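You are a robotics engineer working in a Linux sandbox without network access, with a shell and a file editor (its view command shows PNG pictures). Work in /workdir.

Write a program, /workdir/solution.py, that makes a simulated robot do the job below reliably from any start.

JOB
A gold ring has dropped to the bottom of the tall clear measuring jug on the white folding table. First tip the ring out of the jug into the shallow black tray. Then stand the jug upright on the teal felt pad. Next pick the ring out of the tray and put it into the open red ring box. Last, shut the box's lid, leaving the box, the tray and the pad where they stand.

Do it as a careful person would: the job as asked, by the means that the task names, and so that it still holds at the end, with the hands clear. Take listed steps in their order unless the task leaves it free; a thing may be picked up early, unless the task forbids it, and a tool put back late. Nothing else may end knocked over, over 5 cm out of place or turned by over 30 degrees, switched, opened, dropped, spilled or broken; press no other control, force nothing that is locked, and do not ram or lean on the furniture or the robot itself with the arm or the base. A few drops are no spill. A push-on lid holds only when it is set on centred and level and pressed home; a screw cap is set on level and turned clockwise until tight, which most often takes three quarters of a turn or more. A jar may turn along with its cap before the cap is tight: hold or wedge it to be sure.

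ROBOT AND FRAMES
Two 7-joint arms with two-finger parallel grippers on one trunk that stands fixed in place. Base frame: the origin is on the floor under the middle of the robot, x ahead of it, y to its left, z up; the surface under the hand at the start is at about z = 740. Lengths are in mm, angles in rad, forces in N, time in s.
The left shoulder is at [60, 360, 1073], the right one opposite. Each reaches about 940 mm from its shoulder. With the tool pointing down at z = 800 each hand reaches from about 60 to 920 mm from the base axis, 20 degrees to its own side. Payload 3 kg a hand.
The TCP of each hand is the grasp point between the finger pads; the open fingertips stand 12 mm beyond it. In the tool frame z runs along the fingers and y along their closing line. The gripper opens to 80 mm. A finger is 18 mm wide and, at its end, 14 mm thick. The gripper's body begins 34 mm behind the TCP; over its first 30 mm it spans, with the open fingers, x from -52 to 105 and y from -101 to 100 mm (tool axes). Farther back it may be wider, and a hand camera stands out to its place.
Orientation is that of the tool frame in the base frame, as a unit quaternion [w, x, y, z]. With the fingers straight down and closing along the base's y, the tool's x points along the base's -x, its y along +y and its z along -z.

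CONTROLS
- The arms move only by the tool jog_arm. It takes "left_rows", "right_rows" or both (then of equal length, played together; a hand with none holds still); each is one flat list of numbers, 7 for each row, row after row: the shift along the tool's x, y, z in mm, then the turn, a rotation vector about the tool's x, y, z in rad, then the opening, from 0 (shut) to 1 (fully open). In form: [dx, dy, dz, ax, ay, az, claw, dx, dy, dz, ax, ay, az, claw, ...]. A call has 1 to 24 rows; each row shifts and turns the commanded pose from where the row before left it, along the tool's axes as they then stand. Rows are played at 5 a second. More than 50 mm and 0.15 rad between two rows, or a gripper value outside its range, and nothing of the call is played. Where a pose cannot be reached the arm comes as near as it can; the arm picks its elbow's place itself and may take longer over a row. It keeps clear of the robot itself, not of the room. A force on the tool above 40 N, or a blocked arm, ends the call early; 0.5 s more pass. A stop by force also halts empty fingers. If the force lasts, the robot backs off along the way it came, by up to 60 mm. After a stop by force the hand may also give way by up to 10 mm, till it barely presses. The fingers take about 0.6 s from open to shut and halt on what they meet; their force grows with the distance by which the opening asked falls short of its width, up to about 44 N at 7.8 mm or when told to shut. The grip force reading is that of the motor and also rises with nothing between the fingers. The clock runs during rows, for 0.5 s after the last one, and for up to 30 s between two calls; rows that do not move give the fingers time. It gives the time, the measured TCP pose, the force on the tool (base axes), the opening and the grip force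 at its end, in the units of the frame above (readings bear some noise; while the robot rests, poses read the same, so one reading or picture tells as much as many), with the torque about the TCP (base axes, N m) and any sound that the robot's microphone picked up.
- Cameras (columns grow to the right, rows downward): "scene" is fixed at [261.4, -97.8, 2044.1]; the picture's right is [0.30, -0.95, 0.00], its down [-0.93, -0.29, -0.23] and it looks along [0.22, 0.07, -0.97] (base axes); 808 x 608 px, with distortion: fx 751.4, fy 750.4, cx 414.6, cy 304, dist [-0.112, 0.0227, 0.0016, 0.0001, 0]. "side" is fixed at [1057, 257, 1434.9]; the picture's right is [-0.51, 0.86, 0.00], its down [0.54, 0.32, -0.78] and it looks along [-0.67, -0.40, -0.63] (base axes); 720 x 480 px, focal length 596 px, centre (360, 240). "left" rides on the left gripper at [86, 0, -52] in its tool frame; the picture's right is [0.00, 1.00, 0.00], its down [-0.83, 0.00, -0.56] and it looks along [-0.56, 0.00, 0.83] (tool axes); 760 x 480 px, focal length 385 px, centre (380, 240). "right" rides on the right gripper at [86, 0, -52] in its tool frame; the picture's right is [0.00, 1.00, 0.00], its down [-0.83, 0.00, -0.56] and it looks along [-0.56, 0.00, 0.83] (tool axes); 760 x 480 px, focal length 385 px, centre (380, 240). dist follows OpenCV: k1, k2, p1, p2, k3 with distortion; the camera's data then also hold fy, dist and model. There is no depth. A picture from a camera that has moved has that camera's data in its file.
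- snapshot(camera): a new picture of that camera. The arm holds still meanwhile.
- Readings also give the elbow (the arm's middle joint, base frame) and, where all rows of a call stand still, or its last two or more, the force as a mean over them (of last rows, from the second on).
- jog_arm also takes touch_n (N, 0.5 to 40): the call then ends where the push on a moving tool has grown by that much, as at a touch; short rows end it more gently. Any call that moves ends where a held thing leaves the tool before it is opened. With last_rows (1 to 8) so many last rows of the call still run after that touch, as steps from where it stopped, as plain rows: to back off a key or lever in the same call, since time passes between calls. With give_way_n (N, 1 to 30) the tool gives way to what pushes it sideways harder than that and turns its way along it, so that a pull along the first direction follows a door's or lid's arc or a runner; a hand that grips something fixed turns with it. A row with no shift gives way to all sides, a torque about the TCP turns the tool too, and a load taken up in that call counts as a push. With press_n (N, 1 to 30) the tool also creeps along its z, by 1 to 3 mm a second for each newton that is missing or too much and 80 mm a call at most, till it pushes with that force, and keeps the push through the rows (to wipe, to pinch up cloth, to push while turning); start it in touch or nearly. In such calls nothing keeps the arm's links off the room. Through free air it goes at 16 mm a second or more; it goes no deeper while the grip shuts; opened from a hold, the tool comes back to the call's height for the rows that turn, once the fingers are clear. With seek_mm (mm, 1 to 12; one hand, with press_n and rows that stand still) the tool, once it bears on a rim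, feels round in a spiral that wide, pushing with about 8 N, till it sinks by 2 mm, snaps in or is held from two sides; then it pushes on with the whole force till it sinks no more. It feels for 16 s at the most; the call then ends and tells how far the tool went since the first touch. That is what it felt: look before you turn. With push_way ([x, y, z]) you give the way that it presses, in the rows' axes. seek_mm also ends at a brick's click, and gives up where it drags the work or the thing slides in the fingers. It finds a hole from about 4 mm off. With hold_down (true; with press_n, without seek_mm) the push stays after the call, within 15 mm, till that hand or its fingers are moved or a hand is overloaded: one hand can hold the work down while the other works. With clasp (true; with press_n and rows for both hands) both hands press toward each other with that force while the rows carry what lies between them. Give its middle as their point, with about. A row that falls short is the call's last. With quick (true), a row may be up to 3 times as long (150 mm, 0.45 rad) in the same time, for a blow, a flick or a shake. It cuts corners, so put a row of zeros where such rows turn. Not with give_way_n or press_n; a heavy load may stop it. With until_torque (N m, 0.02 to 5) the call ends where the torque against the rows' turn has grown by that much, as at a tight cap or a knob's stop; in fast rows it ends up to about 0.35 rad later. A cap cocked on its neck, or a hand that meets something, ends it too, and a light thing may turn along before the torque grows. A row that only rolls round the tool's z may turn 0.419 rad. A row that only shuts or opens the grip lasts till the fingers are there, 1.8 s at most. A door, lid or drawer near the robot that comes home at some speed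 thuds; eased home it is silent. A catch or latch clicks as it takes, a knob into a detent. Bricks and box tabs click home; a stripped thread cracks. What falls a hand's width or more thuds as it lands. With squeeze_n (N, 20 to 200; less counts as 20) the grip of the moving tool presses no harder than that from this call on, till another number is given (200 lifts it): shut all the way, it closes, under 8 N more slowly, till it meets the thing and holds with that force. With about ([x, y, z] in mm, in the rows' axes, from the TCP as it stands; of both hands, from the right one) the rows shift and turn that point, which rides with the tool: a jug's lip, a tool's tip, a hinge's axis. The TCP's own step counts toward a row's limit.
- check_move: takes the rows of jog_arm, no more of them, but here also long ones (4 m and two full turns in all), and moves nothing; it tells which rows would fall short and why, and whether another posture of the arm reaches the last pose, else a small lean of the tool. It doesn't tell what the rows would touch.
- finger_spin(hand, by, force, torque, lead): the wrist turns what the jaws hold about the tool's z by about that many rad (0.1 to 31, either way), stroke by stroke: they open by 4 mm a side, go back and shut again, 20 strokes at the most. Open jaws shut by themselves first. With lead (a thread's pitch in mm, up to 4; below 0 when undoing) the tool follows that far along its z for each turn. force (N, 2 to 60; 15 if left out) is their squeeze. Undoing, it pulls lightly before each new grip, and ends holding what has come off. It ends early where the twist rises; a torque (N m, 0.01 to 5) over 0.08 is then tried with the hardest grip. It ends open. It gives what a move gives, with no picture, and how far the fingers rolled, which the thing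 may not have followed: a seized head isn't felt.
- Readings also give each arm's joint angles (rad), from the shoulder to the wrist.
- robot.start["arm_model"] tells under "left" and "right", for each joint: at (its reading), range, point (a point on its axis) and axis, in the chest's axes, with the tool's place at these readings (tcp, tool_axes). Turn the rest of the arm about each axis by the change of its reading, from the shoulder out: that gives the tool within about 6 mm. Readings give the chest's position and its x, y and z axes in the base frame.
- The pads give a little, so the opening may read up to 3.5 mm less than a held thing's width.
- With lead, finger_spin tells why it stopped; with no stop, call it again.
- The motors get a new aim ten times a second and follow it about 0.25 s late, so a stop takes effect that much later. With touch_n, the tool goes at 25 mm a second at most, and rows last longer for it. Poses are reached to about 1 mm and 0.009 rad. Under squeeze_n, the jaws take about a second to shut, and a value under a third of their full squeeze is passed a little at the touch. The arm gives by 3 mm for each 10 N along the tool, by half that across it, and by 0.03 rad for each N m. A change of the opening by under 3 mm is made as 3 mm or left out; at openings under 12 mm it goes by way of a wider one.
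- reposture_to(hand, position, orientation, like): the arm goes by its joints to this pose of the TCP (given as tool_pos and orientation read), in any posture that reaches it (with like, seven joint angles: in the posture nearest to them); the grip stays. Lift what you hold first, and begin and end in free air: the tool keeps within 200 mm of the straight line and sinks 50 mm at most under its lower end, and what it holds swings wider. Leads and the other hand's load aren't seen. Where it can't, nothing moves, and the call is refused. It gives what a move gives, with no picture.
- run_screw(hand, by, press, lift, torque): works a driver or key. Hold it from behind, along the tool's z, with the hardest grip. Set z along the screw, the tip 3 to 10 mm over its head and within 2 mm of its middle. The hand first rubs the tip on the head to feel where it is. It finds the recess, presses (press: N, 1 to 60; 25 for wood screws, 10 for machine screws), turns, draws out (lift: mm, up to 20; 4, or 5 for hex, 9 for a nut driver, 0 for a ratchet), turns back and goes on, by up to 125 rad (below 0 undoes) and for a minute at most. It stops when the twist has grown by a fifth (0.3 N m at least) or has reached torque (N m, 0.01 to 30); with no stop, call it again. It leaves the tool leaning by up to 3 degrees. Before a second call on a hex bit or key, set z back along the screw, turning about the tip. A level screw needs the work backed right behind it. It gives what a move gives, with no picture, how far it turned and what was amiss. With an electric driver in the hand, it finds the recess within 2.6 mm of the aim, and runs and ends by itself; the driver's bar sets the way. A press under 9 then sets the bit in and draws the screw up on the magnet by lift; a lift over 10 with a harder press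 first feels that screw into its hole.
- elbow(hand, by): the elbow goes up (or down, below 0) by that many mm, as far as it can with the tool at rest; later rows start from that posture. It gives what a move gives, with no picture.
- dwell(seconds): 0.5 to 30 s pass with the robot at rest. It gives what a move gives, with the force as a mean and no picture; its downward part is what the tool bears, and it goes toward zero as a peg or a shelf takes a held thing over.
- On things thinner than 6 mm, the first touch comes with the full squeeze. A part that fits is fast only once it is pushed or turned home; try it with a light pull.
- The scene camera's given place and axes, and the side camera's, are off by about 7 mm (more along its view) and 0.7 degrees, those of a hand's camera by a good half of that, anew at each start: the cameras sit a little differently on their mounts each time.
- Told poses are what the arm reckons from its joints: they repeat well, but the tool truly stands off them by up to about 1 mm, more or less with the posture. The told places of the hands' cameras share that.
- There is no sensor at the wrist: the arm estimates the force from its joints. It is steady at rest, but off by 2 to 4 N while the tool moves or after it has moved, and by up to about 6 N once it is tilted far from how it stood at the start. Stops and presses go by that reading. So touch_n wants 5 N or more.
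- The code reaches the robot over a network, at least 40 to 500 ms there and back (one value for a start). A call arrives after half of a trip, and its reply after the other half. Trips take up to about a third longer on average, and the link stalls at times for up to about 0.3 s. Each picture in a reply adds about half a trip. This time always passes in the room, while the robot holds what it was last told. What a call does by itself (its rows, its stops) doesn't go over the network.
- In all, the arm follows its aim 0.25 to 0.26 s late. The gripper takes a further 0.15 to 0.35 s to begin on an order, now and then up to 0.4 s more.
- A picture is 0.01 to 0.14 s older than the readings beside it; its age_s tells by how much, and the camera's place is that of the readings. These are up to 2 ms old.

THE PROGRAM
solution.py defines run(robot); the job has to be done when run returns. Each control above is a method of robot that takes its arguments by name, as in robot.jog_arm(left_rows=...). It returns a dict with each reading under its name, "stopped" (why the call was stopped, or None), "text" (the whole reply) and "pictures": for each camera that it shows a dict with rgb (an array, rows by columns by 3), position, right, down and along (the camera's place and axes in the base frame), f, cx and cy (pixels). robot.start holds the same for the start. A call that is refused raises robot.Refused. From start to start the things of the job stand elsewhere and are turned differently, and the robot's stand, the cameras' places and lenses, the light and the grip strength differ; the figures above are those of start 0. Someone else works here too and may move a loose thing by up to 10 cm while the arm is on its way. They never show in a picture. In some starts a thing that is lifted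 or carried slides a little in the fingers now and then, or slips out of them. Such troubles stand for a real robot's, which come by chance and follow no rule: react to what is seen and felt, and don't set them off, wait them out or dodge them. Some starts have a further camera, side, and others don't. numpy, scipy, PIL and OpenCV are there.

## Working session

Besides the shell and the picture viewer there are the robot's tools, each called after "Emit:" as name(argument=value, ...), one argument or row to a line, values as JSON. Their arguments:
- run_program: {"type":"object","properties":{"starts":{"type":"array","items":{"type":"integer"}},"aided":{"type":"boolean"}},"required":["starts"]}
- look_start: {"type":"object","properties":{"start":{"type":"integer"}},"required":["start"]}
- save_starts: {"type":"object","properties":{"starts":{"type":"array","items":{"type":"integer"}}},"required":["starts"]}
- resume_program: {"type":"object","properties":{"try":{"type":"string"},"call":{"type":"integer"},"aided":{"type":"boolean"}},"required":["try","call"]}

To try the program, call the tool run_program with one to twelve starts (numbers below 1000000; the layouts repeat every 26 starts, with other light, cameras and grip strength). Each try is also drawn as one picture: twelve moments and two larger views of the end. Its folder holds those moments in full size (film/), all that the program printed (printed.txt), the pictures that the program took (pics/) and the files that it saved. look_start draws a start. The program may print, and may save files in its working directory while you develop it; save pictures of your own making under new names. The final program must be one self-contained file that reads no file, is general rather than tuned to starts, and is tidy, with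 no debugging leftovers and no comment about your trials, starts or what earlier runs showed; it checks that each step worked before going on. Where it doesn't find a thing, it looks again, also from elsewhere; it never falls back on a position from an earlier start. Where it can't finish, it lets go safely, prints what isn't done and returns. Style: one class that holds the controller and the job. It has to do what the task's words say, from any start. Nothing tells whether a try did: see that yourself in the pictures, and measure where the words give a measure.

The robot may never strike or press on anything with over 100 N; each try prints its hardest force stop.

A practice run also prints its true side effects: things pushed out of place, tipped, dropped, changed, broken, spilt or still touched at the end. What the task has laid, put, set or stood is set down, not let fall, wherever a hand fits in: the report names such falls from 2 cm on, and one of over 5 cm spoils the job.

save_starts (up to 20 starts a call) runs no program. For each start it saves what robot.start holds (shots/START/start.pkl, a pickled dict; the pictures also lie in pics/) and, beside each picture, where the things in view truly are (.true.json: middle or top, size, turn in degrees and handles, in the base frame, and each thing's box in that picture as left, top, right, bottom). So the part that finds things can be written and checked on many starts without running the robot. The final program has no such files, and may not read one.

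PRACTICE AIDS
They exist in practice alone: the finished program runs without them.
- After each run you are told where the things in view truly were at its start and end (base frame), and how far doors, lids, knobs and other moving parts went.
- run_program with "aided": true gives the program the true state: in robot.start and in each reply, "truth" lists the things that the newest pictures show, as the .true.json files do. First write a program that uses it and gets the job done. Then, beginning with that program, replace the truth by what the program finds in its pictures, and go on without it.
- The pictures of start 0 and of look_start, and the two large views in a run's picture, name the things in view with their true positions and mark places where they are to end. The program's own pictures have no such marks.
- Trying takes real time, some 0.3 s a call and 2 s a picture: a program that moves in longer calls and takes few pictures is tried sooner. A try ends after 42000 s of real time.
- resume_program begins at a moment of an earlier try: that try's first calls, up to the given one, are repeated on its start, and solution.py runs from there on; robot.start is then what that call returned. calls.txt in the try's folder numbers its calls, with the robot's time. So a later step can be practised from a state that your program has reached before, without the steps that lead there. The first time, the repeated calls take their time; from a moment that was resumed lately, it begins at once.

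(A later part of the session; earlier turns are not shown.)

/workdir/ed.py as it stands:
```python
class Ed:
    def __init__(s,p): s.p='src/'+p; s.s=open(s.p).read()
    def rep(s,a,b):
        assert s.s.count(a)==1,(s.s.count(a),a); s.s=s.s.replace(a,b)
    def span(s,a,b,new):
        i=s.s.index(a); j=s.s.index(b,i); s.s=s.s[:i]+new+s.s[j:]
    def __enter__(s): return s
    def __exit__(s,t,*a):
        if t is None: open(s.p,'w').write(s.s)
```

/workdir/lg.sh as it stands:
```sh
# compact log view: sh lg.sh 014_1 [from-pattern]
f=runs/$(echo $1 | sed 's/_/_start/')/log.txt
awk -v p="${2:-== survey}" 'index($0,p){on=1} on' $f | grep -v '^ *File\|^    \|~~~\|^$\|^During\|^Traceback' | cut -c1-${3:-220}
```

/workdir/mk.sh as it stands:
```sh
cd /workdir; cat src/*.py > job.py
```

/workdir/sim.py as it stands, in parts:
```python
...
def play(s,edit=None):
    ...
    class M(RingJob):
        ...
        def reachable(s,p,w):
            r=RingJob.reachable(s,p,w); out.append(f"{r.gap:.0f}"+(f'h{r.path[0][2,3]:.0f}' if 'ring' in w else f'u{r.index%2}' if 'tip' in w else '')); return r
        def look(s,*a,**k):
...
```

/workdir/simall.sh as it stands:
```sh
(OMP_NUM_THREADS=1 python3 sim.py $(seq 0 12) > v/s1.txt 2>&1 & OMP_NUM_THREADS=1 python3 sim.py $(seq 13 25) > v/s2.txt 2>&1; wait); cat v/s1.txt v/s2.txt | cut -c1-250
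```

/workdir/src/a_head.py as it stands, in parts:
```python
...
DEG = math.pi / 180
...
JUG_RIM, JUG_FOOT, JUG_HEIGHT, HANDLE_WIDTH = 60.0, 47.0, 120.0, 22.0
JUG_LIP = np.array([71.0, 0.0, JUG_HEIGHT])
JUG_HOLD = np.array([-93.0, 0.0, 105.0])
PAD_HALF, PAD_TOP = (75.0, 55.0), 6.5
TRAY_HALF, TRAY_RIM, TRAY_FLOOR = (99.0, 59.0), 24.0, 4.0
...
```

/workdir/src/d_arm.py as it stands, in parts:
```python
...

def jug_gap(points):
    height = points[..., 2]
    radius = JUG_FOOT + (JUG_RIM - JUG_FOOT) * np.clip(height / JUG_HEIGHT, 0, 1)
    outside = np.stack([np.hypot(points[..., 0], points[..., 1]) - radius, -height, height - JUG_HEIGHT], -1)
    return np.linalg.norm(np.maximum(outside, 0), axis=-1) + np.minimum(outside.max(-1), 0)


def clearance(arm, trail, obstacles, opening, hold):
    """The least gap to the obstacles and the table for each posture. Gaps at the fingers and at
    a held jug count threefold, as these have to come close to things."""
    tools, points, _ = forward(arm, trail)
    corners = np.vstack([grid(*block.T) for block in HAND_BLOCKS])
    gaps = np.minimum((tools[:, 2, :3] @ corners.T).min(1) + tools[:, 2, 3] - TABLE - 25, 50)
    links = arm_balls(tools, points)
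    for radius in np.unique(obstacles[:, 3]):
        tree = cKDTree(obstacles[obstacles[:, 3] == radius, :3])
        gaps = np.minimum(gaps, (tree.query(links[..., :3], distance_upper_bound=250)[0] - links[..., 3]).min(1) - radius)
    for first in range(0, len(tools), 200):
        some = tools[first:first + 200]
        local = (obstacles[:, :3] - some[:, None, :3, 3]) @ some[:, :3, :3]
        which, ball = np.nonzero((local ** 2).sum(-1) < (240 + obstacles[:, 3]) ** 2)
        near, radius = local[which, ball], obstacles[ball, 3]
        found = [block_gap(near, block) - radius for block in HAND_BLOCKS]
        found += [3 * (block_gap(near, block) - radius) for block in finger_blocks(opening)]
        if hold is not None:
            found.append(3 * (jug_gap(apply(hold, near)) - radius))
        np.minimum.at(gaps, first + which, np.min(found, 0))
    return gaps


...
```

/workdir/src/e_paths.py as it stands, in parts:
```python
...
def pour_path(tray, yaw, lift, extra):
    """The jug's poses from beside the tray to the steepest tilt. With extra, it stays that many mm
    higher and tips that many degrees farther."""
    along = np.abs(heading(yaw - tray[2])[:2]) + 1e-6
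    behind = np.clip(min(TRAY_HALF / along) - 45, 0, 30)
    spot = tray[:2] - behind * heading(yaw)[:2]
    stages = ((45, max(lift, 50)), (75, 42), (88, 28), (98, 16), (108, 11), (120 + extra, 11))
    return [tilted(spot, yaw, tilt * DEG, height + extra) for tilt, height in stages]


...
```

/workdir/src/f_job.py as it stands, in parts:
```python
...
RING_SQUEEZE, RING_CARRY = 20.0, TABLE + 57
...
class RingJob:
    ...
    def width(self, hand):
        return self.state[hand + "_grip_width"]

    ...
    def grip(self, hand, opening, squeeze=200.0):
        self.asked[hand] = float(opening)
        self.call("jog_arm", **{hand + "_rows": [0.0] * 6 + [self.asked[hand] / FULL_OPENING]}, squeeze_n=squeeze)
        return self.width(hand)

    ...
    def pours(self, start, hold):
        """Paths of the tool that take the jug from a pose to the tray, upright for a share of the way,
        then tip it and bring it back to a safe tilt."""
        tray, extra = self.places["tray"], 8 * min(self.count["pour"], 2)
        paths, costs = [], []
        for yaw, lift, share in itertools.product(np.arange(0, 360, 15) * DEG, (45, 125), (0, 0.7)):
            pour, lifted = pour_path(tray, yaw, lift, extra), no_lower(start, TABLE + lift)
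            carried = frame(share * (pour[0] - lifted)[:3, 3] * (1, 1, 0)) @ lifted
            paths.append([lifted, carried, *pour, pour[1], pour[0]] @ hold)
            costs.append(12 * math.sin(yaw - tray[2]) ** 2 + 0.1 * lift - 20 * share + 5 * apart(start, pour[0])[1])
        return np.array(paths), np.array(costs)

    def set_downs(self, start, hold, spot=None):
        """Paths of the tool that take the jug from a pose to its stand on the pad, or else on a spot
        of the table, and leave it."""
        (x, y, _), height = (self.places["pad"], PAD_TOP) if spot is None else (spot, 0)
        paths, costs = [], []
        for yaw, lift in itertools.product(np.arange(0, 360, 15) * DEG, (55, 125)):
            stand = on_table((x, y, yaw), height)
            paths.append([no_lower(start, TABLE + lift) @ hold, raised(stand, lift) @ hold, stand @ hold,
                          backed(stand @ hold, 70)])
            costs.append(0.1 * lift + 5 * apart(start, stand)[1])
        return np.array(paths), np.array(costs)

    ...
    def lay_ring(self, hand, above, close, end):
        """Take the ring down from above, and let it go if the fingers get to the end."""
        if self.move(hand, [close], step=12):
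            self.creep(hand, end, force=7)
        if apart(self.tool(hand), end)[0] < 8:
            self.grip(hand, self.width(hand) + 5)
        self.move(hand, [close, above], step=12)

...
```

```bash
cd /workdir; python3 sm.py 030; sh lg.sh 030_201 "== survey" 215 | sed -n 1,42p
```

```text
200 L18 ring(-7,16) L L off2 t=250 The job is done.
201 L19 SLIP@40 empty_jug:False@46 ring(5,-13) slid6 stand_jug:False@75 box_ring:False@114 L L off8 t=308 The job is done.
202 L20 SLIP@52 empty_jug:False@58 ring(29,-29) slid6 stand_jug:False@86 L L off2 t=299 The job is done.
203 L21 ring(8,-42) slid4 stand_jug:False@59 L L off3 t=253 The job is done.
204 L22 ring(-3,44) L L off8 t=254 The job is done.
205 L23 ring(39,21) L L off2 t=228 The job is done.
206 L24 ring(34,9) jug?0.49/1 L L jug?0.47/4 off3 t=304 The job is done.
207 L25 ring(-21,10) REF@96 L L off3 t=278 The job is done.
220 L12 ring(-15,-5) L L off2 t=254 The job is done.
221 L13 ring(-15,1) L L off1 t=240 The job is done.
222 L14 ring(22,15) L L off4 t=240 The job is done.
224 L16 ring(-1,42) L L off4 t=263 The job is done.
   == survey True t=31 cpu=16 call=30
   plan take the jug: right #29 gap 38 score 83 q [0.2, 0.5, 0.4, 2.0, 1.1, 0.5, -2.0]
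31 52s jog r [646.1, -199.7, 1247.9] w 66.0 Fz 0.7
32 56s rep r [581.5, 37.5, 894.3] w 66.0 Fz 0.0
33 60s rep l [578.6, 265.7, 1078.9] w 80.0 Fz -0.2
   v11 jug 0.64 err [-0.4, -0.6, 0.3]
36 65s rep l [379.6, 559.8, 1150.0] w 80.0 Fz -0.4
37 69s jog r [579.9, 86.7, 844.9] w 66.0 Fz 0.4
38 70s jog r [580.1, 86.6, 845.0] w 21.8 Fz 0.1
   == take_jug True t=70 cpu=22 call=38
   plan tip the jug over the tray: right #29 gap 39 score 83
40 74s jog r [579.7, 52.4, 889.9] w 0.0 Fz -1.7 jug[586, 134, 800, -93, 0] ring[579, 151, 748, -94, 0] STOP stopped in row 5 (right hand): the held thing left the tool; the commanded pose is now the
42 78s jog r [579.8, 52.3, 889.9] w 66.2 Fz -0.8
43 79s jog r [579.3, 3.3, 939.3] w 66.2 Fz 0.4
44 83s rep r [504.4, 101.9, 1078.9] w 66.2 Fz 2.3
   v12 jug 0.63 err [1.0, -0.9, 1.2]
   == empty_jug False t=84 cpu=26 call=46
   plan take the jug: right #29 gap 32 score 80 q [0.1, 0.5, 0.4, 2.0, 1.2, 0.5, -2.1]
47 89s jog r [504.5, 102.1, 1079.0] w 66.2 Fz 2.0
48 93s rep r [583.3, 5.9, 894.3] w 66.2 Fz 1.0
49 97s rep l [587.8, 234.1, 1078.6] w 80.0 Fz 0.5
   v13 jug 0.65 err [0.2, -2.5, 0.1]
52 102s rep l [380.0, 559.8, 1149.9] w 80.0 Fz 0.2
53 106s jog r [582.7, 52.8, 845.2] w 66.2 Fz 0.4
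54 107s jog r [582.7, 52.7, 845.2] w 21.8 Fz 0.5
   == take_jug True t=107 cpu=31 call=54
   plan tip the jug over the tray: right #29 gap 36 score 83
56 115s jog r [570.6, -366.8, 903.0] w 21.8 Fz -2.8 jug[572, -297, 842, -90, 12] ring[566, -287, 786, -92, 12]
57 118s jog r [568.6, -426.1, 962.9] w 21.8 Fz -2.0 jug[564, -408, 872, -75, 49] ring[559, -415, 799, -97, 49]
58 dwell ring[559, -414, 799, -99, 49]
60 123s rep l [576.1, -197.7, 1028.7] w 80.0 Fz 1.0
   v15 tray 0.78 err [-0.6, -3.0, 0.2]
63 128s rep l [379.6, 560.2, 1150.0] w 80.0 Fz -0.7
64 131s jog r [543.4, -324.9, 932.1] w 21.8 Fz -1.4 jug[556, -370, 849, 145, 90] ring[564, -421, 797, 175, 97]
65 136s jog r [520.9, -238.6, 900.0] w 21.8 Fz -2.6 jug[543, -320, 854, 105, 122] ring[542, -275, 747, 115, 175]
66 139s jog r [572.0, -426.5, 962.7] w 21.8 Fz -2.2 jug[567, -404, 870, -75, 47]
67 143s rep l [576.1, -202.3, 1028.7] w 80.0 Fz -2.9
   v16 tray 0.74 err [-0.6, 0.0, 0.2]
   v16 rings [(0.89, 'F', [2.2, 0.3, 1.0])]
   == empty_jug True t=144 cpu=37 call=69
70 149s rep l [379.5, 560.5, 1150.2] w 80.0 Fz 1.4
   plan set the jug down: right #11 gap 30 score 57
```

```bash
cd /workdir && sh lg.sh 030_201 "== stand_jug True" 200 | sed -n 1,42p; for s in 220 221 206; do grep -h "box\[" runs/030_start$s/log.txt | cut -c1-170; echo; done
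```

```text
   == stand_jug True t=184 cpu=41 call=92
93 188s rep l [379.7, 560.1, 1150.3] w 80.0 Fz -0.1
94 192s rep r [530.6, -186.5, 1028.5] w 59.5 Fz 1.2
   v21 tray 0.82 err [-0.2, 0.8, -0.0]
   v21 rings [(0.96, 'F', [2.6, 1.1, 1.0])]
   plan pick up the ring: right #150 gap 27 score 114 q [0.2, 0.3, -0.0, 2.4, -0.0, 0.4, -0.2]
97 200s jog r [530.4, -186.7, 1028.5] w 41.5 Fz 1.2
98 203s rep r [544.5, -274.3, 813.4] w 41.5 Fz 1.8
   v22 rings [(0.86, 'F', [1.6, 0.6, 1.0])]
101 205s jog r [543.5, -273.9, 783.7] w 41.5 Fz 1.0
102 207s jog r [543.8, -274.2, 758.4] w 41.5 Fz 0.3
103 209s jog r [543.8, -274.3, 758.4] w 22.8 Fz 0.0
104 211s jog r [543.7, -274.5, 796.7] w 22.8 Fz -0.3 ring[542, -275, 786, 115, 175]
   == take_ring True t=211 cpu=49 call=104
   plan bring the ring to the box: right #1209 gap 12 score 47 q [0.7, 0.5, -0.0, 2.0, -0.1, 0.8, -0.3]
   plan bring the ring to the box: right #15 gap 17 score 31
106 220s jog r [558.6, -11.1, 823.2] w 22.8 Fz 0.3 ring[550, -12, 816, 102, 135]
   lid 100 v23 box 0.03 err [11.4, -50.8, 40.2]
109 226s rep l [302.4, 17.8, 989.9] w 80.0 Fz -3.5
110 227s jog l [338.9, -33.2, 925.9] w 80.0 Fz -3.1
   v24 box 0.82 err [1.0, -0.4, 0.5]
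113 231s jog l [301.8, 18.9, 989.8] w 80.0 Fz -2.8
114 235s rep l [379.6, 560.4, 1150.5] w 80.0 Fz -0.4
   == box_ring False t=235 cpu=57 call=114
   plan bring the ring to the box: right #981 gap 17 score 34 q [0.3, 0.8, 0.1, 1.6, 0.5, 1.2, 0.7]
   plan bring the ring to the box: right #0 gap 17 score 32
116 244s jog r [557.1, -3.5, 822.3] w 22.8 Fz -0.4 ring[550, 1, 815, 61, 134]
   lid 100 v25 box 0.71 err [0.6, 0.0, 0.5]
119 247s jog r [525.1, 2.7, 799.3] w 22.8 Fz 0.9 ring[518, 7, 792, 61, 134]
120 248s jog r [514.3, 9.6, 784.3] w 22.8 Fz 0.0 ring[507, 14, 777, 61, 135]
121 249s jog r [514.4, 9.5, 784.4] w 27.8 Fz 0.3 ring[502, 17, 755, 61, 175]
122 251s jog r [556.8, -3.0, 822.1] w 27.8 Fz 0.4
123 253s rep r [574.7, -28.9, 988.4] w 27.8 Fz -0.3
   v26 box 0.79 err [1.4, 0.0, 0.5]
   v26 rings [(0.96, 'F', [3.2, -1.7, 1.0])]
   == box_ring True t=254 cpu=65 call=125
   plan shut the lid: right #450 gap 39 score 79 q [0.7, 0.2, -0.0, 2.3, -0.0, 0.6, -1.1]
126 259s jog r [574.9, -28.8, 988.5] w 0.0 Fz -0.1
127 263s rep r [454.6, -2.3, 888.3] w 0.0 Fz 0.8
   lid 100 v27 box 0.56 err [1.4, -0.4, -1.8]
130 266s jog r [454.5, 0.1, 853.7] w 0.0 Fz 1.1
131 270s jog r [526.0, 15.8, 827.5] w 0.0 Fz 1.4 lid[495, 9, 792, 31, 0]
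89 184s jog l [699.6, 27.6, 784.2] w 25.1 Fz 0.9 ring[704, 28, 755, -20, 175] box[708, 24, 754, -170, 0] lid[716, -21, 798, 100, 0]
99 207s jog l [704.2, 42.7, 827.5] w 0.0 Fz 0.8 ring[703, 25, 755, -20, 175] box[707, 22, 754, -169, 0] lid[708, 14, 792, 29, 0]

88 176s jog r [793.9, 19.4, 783.0] w 26.7 Fz -0.4 ring[798, 22, 756, -85, 0] box[800, 27, 754, -71, 0] lid[843, 41, 798, 100, 0]
99 201s jog l [778.9, 22.2, 830.3] w 0.0 Fz 3.2 ring[798, 25, 756, -85, 0] box[800, 29, 754, -71, 0] lid[809, 32, 792, 31, 0]

101 256s jog r [710.2, -73.7, 827.5] w 0.0 Fz -0.8 ring[709, -96, 756, 22, 0] box[708, -97, 754, 178, 0] lid[708, -106, 792, 31, 0]
112 281s jog r [707.3, -91.8, 804.5] w 0.0 Fz 0.3 ring[709, -94, 756, 21, 0] box[708, -95, 754, 176, 0] lid[708, -96, 781, 7, 0]
```

```bash
cd /workdir && sh lg.sh 030_201 "== empty_jug True" 230 | sed -n 1,24p; grep -n "box\[" runs/030_start201/log.txt | cut -c1-200
```

```text
   == empty_jug True t=144 cpu=37 call=69
70 149s rep l [379.5, 560.5, 1150.2] w 80.0 Fz 1.4
   plan set the jug down: right #11 gap 30 score 57
72 155s jog r [432.3, 20.2, 977.8] w 21.5 Fz -1.2 jug[450, 94, 918, -103, 10] box[504, 12, 754, 105, 0] lid[462, 1, 798, 98, 0]
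73 156s jog r [419.9, 60.0, 975.4] w 21.5 Fz -1.2 jug[440, 137, 920, -105, 6]
   v17 SLID 6
   == stand_jug False t=157 cpu=38 call=75
   plan set the jug down: right #10 gap 33 score 71
77 159s jog r [419.5, 60.0, 907.0] w 21.5 Fz -1.5 jug[442, 142, 861, -105, 0]
80 163s rep l [488.7, 396.0, 910.7] w 80.0 Fz -2.3
   v19 pad 0.69 err [-1.8, -1.8, 0.0]
83 168s rep l [379.9, 560.5, 1150.2] w 80.0 Fz 1.0
84 169s jog r [418.2, 59.6, 871.6] w 21.5 Fz -1.5 jug[441, 142, 826, -105, 1]
85 171s jog r [418.9, 60.1, 852.5] w 21.5 Fz -2.5 jug[441, 142, 806, -105, 0] STOP stopped in row 7 (right hand): the force on the tool changed by as much as was asked; the 
86 172s jog r [418.3, 60.3, 852.4] w 21.5 Fz -0.5 STOP stopped in row 2 (right hand): the force on the tool changed by as much as was asked; the 
87 173s jog r [418.3, 60.2, 852.4] w 59.5 Fz 0.2
88 174s jog r [405.0, 6.9, 895.5] w 59.5 Fz -0.1
89 179s rep r [380.3, -560.1, 1150.2] w 59.5 Fz 1.2
90 183s rep l [398.6, 75.0, 1077.8] w 80.0 Fz 1.2
   v20 jug 0.61 err [-0.5, -0.6, 0.3]
   v20 pad 0.66 err [0.0, 0.8, 0.2]
   == stand_jug True t=184 cpu=41 call=92
93 188s rep l [379.7, 560.1, 1150.3] w 80.0 Fz -0.1
94 192s rep r [530.6, -186.5, 1028.5] w 59.5 Fz 1.2
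55:72 155s jog r [432.3, 20.2, 977.8] w 21.5 Fz -1.2 jug[450, 94, 918, -103, 10] box[504, 12, 754, 105, 0] lid[462, 1, 798, 98, 0]
```

```bash
cd /workdir && cat > p1.py <<'E'
from ed import Ed
with Ed('d_arm.py') as e:
    e.span('def jug_gap','def clearance','''def jug_gap(points):
    """The gap to a held jug, which is taken to reach as low as it would if it sagged in the fingers."""
    height = points[..., 2]
    radius = JUG_FOOT + (JUG_RIM - JUG_FOOT) * np.clip(height / JUG_HEIGHT, 0, 1)
    foot = -JUG_SAG * np.maximum(points[..., 0] - JUG_HOLD[0], 0)
    outside = np.stack([np.hypot(points[..., 0], points[..., 1]) - radius, foot - height, height - JUG_HEIGHT], -1)
    return np.linalg.norm(np.maximum(outside, 0), axis=-1) + np.minimum(outside.max(-1), 0)


''')
with Ed('a_head.py') as e:
    e.rep('JUG_HOLD = np.array([-93.0, 0.0, 105.0])\n','JUG_HOLD, JUG_SAG = np.array([-93.0, 0.0, 105.0]), 15 * DEG\n')
with Ed('e_paths.py') as e:
    e.rep('(45, max(lift, 50)), (75, 42)','(45, max(lift, 60)), (75, 46)')
with Ed('f_job.py') as e:
    e.rep('(45, 125), (0, 0.7))','(45, 75, 145), (0, 0.7))')
    e.rep('DEG, (55, 125)):','DEG, (55, 85, 145, 180)):')
E
python3 p1.py && sh mk.sh && sed -i "s/f'u{r.index%2}' if 'tip' in w else ''/f'u{r.index%2}l{r.index\/\/2%3}' if 'tip' in w else f'l{r.index%4}'/" sim.py && sh simall.sh | cut -d' ' -f1-4 | tr '\n' '|'; sed -n 1,3p /dev/null; sh lg.sh 030_220 "== take_ring True" 200 | sed -n 1,9p;  sh lg.sh 030_221 "== take_ring True" 200 | sed -n 2,9p
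```

```text
0 tR41 31u1l0 50l0|1 tR37 35u1l0 50l0|2 tR39 41u1l0 50l0|3 tR27 39u1l2 50l0|4 tR39 43u1l0 45l0|5 tR34 50u1l2 45l0|6 tR39 40u1l2 45l0|7 tR39 49u1l2 45l0|8 tR39 43u1l0 45l0|9 tR27 30u1l0 41l0|10 tR32 43u1l2 50l0|11 tR37 37u1l0 50l0|12 tR36 47u1l2 50l0|13 tR39 48u1l2 45l0|14 tR39 43u1l0 45l0|15 tR31 40u1l2 45l0|16 tR39 46u1l2 45l0|17 tR29 27u1l1 36l1|18 tR32 36u1l2 45l0|19 tR37 47u1l2 40l3|20 tR34 29u1l1 35l1|21 tR39 40u1l1 45l0|22 tR39 50u1l2 45l0|23 tR29 38u1l2 45l0|24 tR39 49u1l2 45l0|25 tR39 50u1l2 45l0|   == take_ring True t=165 cpu=38 call=82
   plan bring the ring to the box: left #1257 gap 31 score 53 q [0.1, 0.7, 0.3, 1.8, 0.6, 0.4, 1.6]
   plan bring the ring to the box: left #3 gap 21 score 44
84 178s jog l [688.2, 59.5, 832.6] w 20.1 Fz -1.5 ring[688, 59, 821, -14, 165]
   lid 100 v20 box 0.58 err [1.8, -0.8, 0.2]
87 181s jog l [696.9, 33.5, 801.8] w 20.1 Fz -1.2 ring[697, 32, 790, -14, 165]
88 182s jog l [699.2, 27.2, 783.5] w 20.1 Fz -0.7 ring[699, 26, 772, -14, 165]
89 184s jog l [699.6, 27.6, 784.2] w 25.1 Fz 0.9 ring[704, 28, 755, -20, 175] box[708, 24, 754, -170, 0] lid[716, -21, 798, 100, 0]
90 185s jog l [690.5, 57.6, 830.0] w 25.1 Fz -0.9
   plan bring the ring to the box: right #1257 gap 25 score 48 q [0.5, 0.9, -0.1, 1.6, -0.1, 0.2, -2.9]
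   plan bring the ring to the box: right #0 gap 25 score 41
83 170s jog r [754.6, 1.9, 827.4] w 21.8 Fz -2.0 ring[757, 4, 816, -82, 30]
   lid 100 v20 box 0.81 err [0.2, -0.6, -0.1]
86 173s jog r [784.0, 16.0, 801.6] w 21.8 Fz -0.3 ring[786, 18, 790, -81, 30]
87 174s jog r [794.0, 19.6, 782.9] w 21.8 Fz 2.2 ring[796, 21, 771, -81, 30]
88 176s jog r [793.9, 19.4, 783.0] w 26.7 Fz -0.4 ring[798, 22, 756, -85, 0] box[800, 27, 754, -71, 0] lid[843, 41, 798, 100, 0]
89 177s jog r [756.5, 4.5, 827.9] w 26.7 Fz -1.8
```

```bash
cd /workdir && cat > p1.py <<'E'
from ed import Ed
with Ed('d_arm.py') as e:
    e.rep('found.append(3 * (jug_gap','found.append(2 * (jug_gap')
    e.rep('''Gaps at the fingers and at
    a held jug count threefold, as these have to come close to things.''','''Gaps at the fingers count
    threefold and those at a held jug twofold, as these have to come close to things.''')
with Ed('f_job.py') as e:
    e.rep('** 2 + 0.1 * lift - 20 * share','** 2 + 0.3 * lift - 20 * share')
    e.rep('costs.append(0.1 * lift + 5','costs.append(0.15 * lift + 5')
    e.rep('self.grip(hand, self.width(hand) + 5)','self.grip(hand, self.width(hand) + 5, RING_SQUEEZE)')
E
python3 p1.py && sh mk.sh && sh simall.sh | cut -d' ' -f1-4 | tr '\n' '|'
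```

```text
0 tR32 19u1l0 35l0|1 tR25 23u1l0 50l0|2 tR34 30u1l0 50l0|3 tR25 29u1l0 50l0|4 tR33 33u1l0 45l0|5 tR35 31u1l0 50l0|6 tR22 21u1l0 45l0|7 tR35 32u1l0 50l0|8 tR31 29u1l0 45l0|9 tR27 30u1l0 41l0|10 tR28 27u1l0 50l0|11 tR27 31u1l0 45l0|12 tR32 31u1l0 50l0|13 tR34 33u1l0 50l0|14 tR32 29u1l0 45l0|15 tR31 31u1l0 50l0|16 tR32 30u0l0 45l0|17 tR36 31u1l0 50l0|18 tR29 20u1l0 50l0|19 tR26 26u1l0 50l2|20 tR32 32u1l0 50l0|21 tR20 26u1l1 38l0|22 tR33 33u1l1 45l0|23 tR34 27u1l0 50l0|24 tR32 23u1l0 39l0|25 tR31 22u1l0 50l0|
```

```bash
cd /workdir && awk 'length>120{print FILENAME":"FNR": "$0}' src/*.py; python3 - <<'E'
import ast,re
s=open('job.py').read(); t=ast.parse(s)
names=[n.name for n in ast.walk(t) if isinstance(n,(ast.FunctionDef,ast.ClassDef))]
for n in t.body:
    if isinstance(n,ast.Assign): names+=[x.id for tg in n.targets for x in ast.walk(tg) if isinstance(x,ast.Name)]
    if isinstance(n,(ast.Import,ast.ImportFrom)): names+=[a.asname or a.name for a in n.names]
print('unused',[n for n in names if len(re.findall(r'\b'+n+r'\b',s))<2])
print('nodoc',[n.name for n in ast.walk(t) if isinstance(n,ast.FunctionDef) and not ast.get_docstring(n) and n.end_lineno-n.lineno>6])
print(len(s.split('\n')))
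E
```

```text
src/c_vision2.py:71:             likeness[level] = np.minimum(likeness[level], 2 * dot(detail, warped) / (energy + dot(warped, warped) + 2e-4))
src/d_arm.py:131:         gaps = np.minimum(gaps, (tree.query(links[..., :3], distance_upper_bound=250)[0] - links[..., 3]).min(1) - radius)
src/f_job.py:506:         spot = ring.middle - inside * tray[:3, :2] @ (np.sign(local) * np.maximum(np.clip(19 - spare, 0, 2), 15 - spare))
src/f_job.py:516:                     hidden = hidden_share((paths[-1][0] @ CAMERA)[None, :3, 3], ring.middle[None], rim + (0, 0, 0, 9))[0]
src/f_job.py:517:                     costs.append(abs(lean) + 2 * (42 - opening) + 25 * (abs(tool[:3, 1] @ ring.gem) > 0.55) + 20 * hidden)
src/f_job.py:529:             costs.append(3 * (apply(mouth, TIP * Z)[2] - TABLE - BOX_RIM) + 10 * np.linalg.norm(lean) + 45 * (height > 10))
src/f_job.py:673:                 costs.append(15 * math.cos(yaw) ** 2 + 30 * np.linalg.norm(lean) + 400 * steep * max(tool[0, 2], 0) ** 2)
unused ['__init__']
nodoc ['make_arm', '__init__', 'rows', 'reposture', 'run']
1526
```

```bash
cd /workdir && cat mk.sh && wc -l src/*.py && cat src/a_head.py
```

```text
cd /workdir; cat src/*.py > job.py
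  182 src/a_head.py
  214 src/b_vision.py
  113 src/c_vision2.py
  160 src/d_arm.py
   94 src/e_paths.py
  762 src/f_job.py
 1525 total
"""Tip a ring from a jug into a tray, stand the jug on its pad, box the ring and shut the box.

Lengths are in mm and angles in rad. A pose is a 4 x 4 matrix in the base frame, a place is
(x, y, yaw) on the table, and a pixel is the complex number column + row * 1j.
"""
import copy
import itertools
import math
from collections import Counter
from types import SimpleNamespace

import cv2
import numpy as np
from scipy.ndimage import maximum_filter
from scipy.optimize import least_squares
from scipy.spatial import cKDTree
from scipy.spatial.transform import Rotation

X, Y, Z = np.eye(3)
DEG = math.pi / 180
HANDS = ("right", "left")
OTHER = {"left": "right", "right": "left"}
TABLE = 740.0
AREA = (150.0, 1050.0, -650.0, 450.0)

# The things, each in its own frame with z = 0 on the table. The jug's spout, the box's hinge
# and the long sides of tray and pad lie along x.
JUG_RIM, JUG_FOOT, JUG_HEIGHT, HANDLE_WIDTH = 60.0, 47.0, 120.0, 22.0
JUG_LIP = np.array([71.0, 0.0, JUG_HEIGHT])
JUG_HOLD, JUG_SAG = np.array([-93.0, 0.0, 105.0]), 15 * DEG
PAD_HALF, PAD_TOP = (75.0, 55.0), 6.5
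TRAY_HALF, TRAY_RIM, TRAY_FLOOR = (99.0, 59.0), 24.0, 4.0
BOX_HALF, BOX_RIM, BOX_FLOOR = 30.0, 28.0, 12.0
HINGE = np.array([31.0, 0.0, BOX_RIM])
LID_OPEN, LID_STEEP, LID_LENGTH, LID_THICK = 100 * DEG, 50 * DEG, 61.0, 18.0
CLASP_TIP, CLASP_SPAN, CLASP_HALF = 66.7, (2.0, 6.7), 8.0
RING_OUTER, RING_INNER, RING_HEIGHT = 11.6, 7.8, 8.0
BULK = {"jug": [((-62, -62, 0), (72, 62, 122)), ((-103, -12, 20), (-55, 12, 115))],
        "pad": [((-75, -55, 0), (75, 55, 8))],
        "tray": [((-100, -60, 0), (100, 60, 25))],
        "box": [((-30, -30, 0), (30, 30, 30)), ((28, -30, 25), (60, 30, 94))]}

# The hand, in the tool frame.
TIP, FINGER_HALF, FINGER_THICK, FULL_OPENING = 12.0, 9.0, 14.0, 80.0
CAMERA = np.array([[0.0, -0.827, -0.5622, 86.0],
                   [1.0, 0.0, 0.0, 0.0],
                   [0.0, -0.5622, 0.827, -52.0],
                   [0.0, 0.0, 0.0, 1.0]])
TIP_SEAMS = [((8.8, 2, 10.1), (8.8, 8, 10.1)), ((8.8, 9.4, 8), (8.8, 9.4, -3)), ((7, 8.55, -4.93), (-7, 8.55, -4.93))]
HAND_BLOCKS = np.array([[(-32, -102, -105), (32, 102, -34)],
                        [(-52, -18, -80), (-27, 18, -44)],
                        [(70, -24, -79), (106, 24, -48)],
                        [(25, -24, -105), (85, 24, -72)],
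                        [(-50, -50, -160), (50, 50, -105)],
                        [(0, -70, -150), (95, 70, -115)]], float)


# ---------------------------------------------------------------------------------- geometry

def frame(position=(0, 0, 0), turn=(0, 0, 0)):
    pose = np.eye(4)
    pose[:3, :3] = cv2.Rodrigues(np.asarray(turn, float))[0]
    pose[:3, 3] = position
    return pose


def spin(turn):
    return frame(turn=turn)


def on_table(place, height=0.0):
    return frame((place[0], place[1], TABLE + height), place[2] * Z)


def place_of(pose):
    return np.r_[pose[:2, 3], math.atan2(pose[1, 0], pose[0, 0])]


def within(place, half, point):
    """Whether a point lies over the rectangle with these half sides that stands at a place."""
    return (np.abs(unapply(on_table(place), point)[:2]) < half).all()


def pointing_down(yaw, lean=(0, 0, 0)):
    """The tool with its camera on the side opposite to yaw, then turned by the vector lean."""
    return spin(lean) @ spin(yaw * Z) @ spin(math.pi * Y)


def apply(pose, points):
    return np.asarray(points, float) @ pose[:3, :3].T + pose[:3, 3]


def unapply(pose, points):
    return (np.asarray(points, float) - pose[:3, 3]) @ pose[:3, :3]


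def heading(angle):
    return np.stack([np.cos(angle), np.sin(angle), np.zeros_like(angle)], -1)


def grid(*axes):
    return np.array(list(itertools.product(*axes)), float)


def between(start, end, share):
    """Poses part of the way from start to end; both are stacks of poses."""
    turns = Rotation.from_matrix(end[:, :3, :3] @ start[:, :3, :3].transpose(0, 2, 1))
    poses = start + share * (end - start)
    poses[:, :3, :3] = Rotation.from_rotvec(share * turns.as_rotvec()).as_matrix() @ start[:, :3, :3]
    return poses


def apart(start, end):
    """The distance and the angle between poses, or between stacks of them."""
    trace = (start[..., :3, :3] * end[..., :3, :3]).sum((-1, -2))
    return (np.linalg.norm(end[..., :3, 3] - start[..., :3, 3], axis=-1),
            np.arccos(np.clip((trace - 1) / 2, -1, 1)))


def rounded(half, radius, height):
    """The corner points of a level rectangle with round corners, anticlockwise."""
    angles = np.repeat(np.arange(4), 4) * math.pi / 2 + np.tile(np.arange(4), 4) * math.pi / 6
    corners = np.repeat([(1, 1), (-1, 1), (-1, -1), (1, -1)], 4, 0) * np.subtract(half, radius)
    return np.c_[corners, np.full(16, height)] + radius * heading(angles)


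def slab(half, radius, bottom, top, bevel_below, bevel_above):
    """The corner points of a block with round corners and rounded edges below and above."""
    layers = []
    for angle in (0, math.pi / 4, math.pi / 2):
        for height, bevel, inward in ((bottom, bevel_below, 1), (top, bevel_above, -1)):
            inset = bevel * (1 - math.cos(angle))
            layers.append(rounded(np.subtract(half, inset), radius - inset,
                                  height + inward * bevel * (1 - math.sin(angle))))
    return np.vstack(layers)


def strokes(corners, spacing, closed=True):
    """Evenly spread points along a line through the corners, and the line's direction at each."""
    corners = np.vstack([corners, corners[:1]]) if closed else np.asarray(corners, float)
    legs = np.diff(corners, axis=0)
    lengths = np.linalg.norm(legs, axis=1) + 1e-9
    ends = np.cumsum(lengths)
    along = np.arange(spacing / 2, ends[-1], spacing)
    leg = np.searchsorted(ends, along)
    directions = legs[leg] / lengths[leg, None]
    return corners[leg + 1] - directions * (ends[leg] - along)[:, None], directions


def circle(radius, height, start=0.0, end=2 * math.pi):
    return radius * heading(np.linspace(start, end, 48)) + height * Z


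def lid_frame(angle):
    """In this frame the lid reaches from its hinge along -x and is thick along z."""
    return frame(HINGE, angle * Y)


def solids(kind, lid=LID_OPEN):
    """The convex parts that make up the look of pad, tray or box."""
    if kind == "pad":
        return [slab(PAD_HALF, 7.7, 0, 6.8, 3, 3)]
    if kind == "tray":
        return [slab(TRAY_HALF, 10.5, 0, 23.5, 6.5, 0)]
    shell = slab((29.4, 29.8), 7.5, 1.7, 16.5, 5.2, 5.9) - 32.1 * X
    return [slab((29.9, 29.9), 7.9, 0, 27.5, 5.3, 1), apply(lid_frame(lid), shell)]


def jug_lines():
    """The rim with its spout, and both sides of the handle."""
    lines = [np.vstack([JUG_LIP, circle(JUG_RIM, JUG_HEIGHT, 28 * DEG, 332 * DEG), JUG_LIP])]
    for side in (-HANDLE_WIDTH / 2, HANDLE_WIDTH / 2):
        lines.append([(-62, side, 108), (-82, side, 108), (-92, side, 103), (-96, side, 92)])
    return lines


def finger_blocks(opening):
    """The tip and the wider root of each finger, as lowest and highest corners."""
    inner = opening / 2
    blocks = np.array([[(-FINGER_HALF, inner, -6), (FINGER_HALF, inner + FINGER_THICK, TIP)],
                       [(-11, inner, -34), (11, inner + 25, -8)]])
    return np.vstack([blocks, np.sort(blocks * (1, -1, 1), axis=1)])
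```

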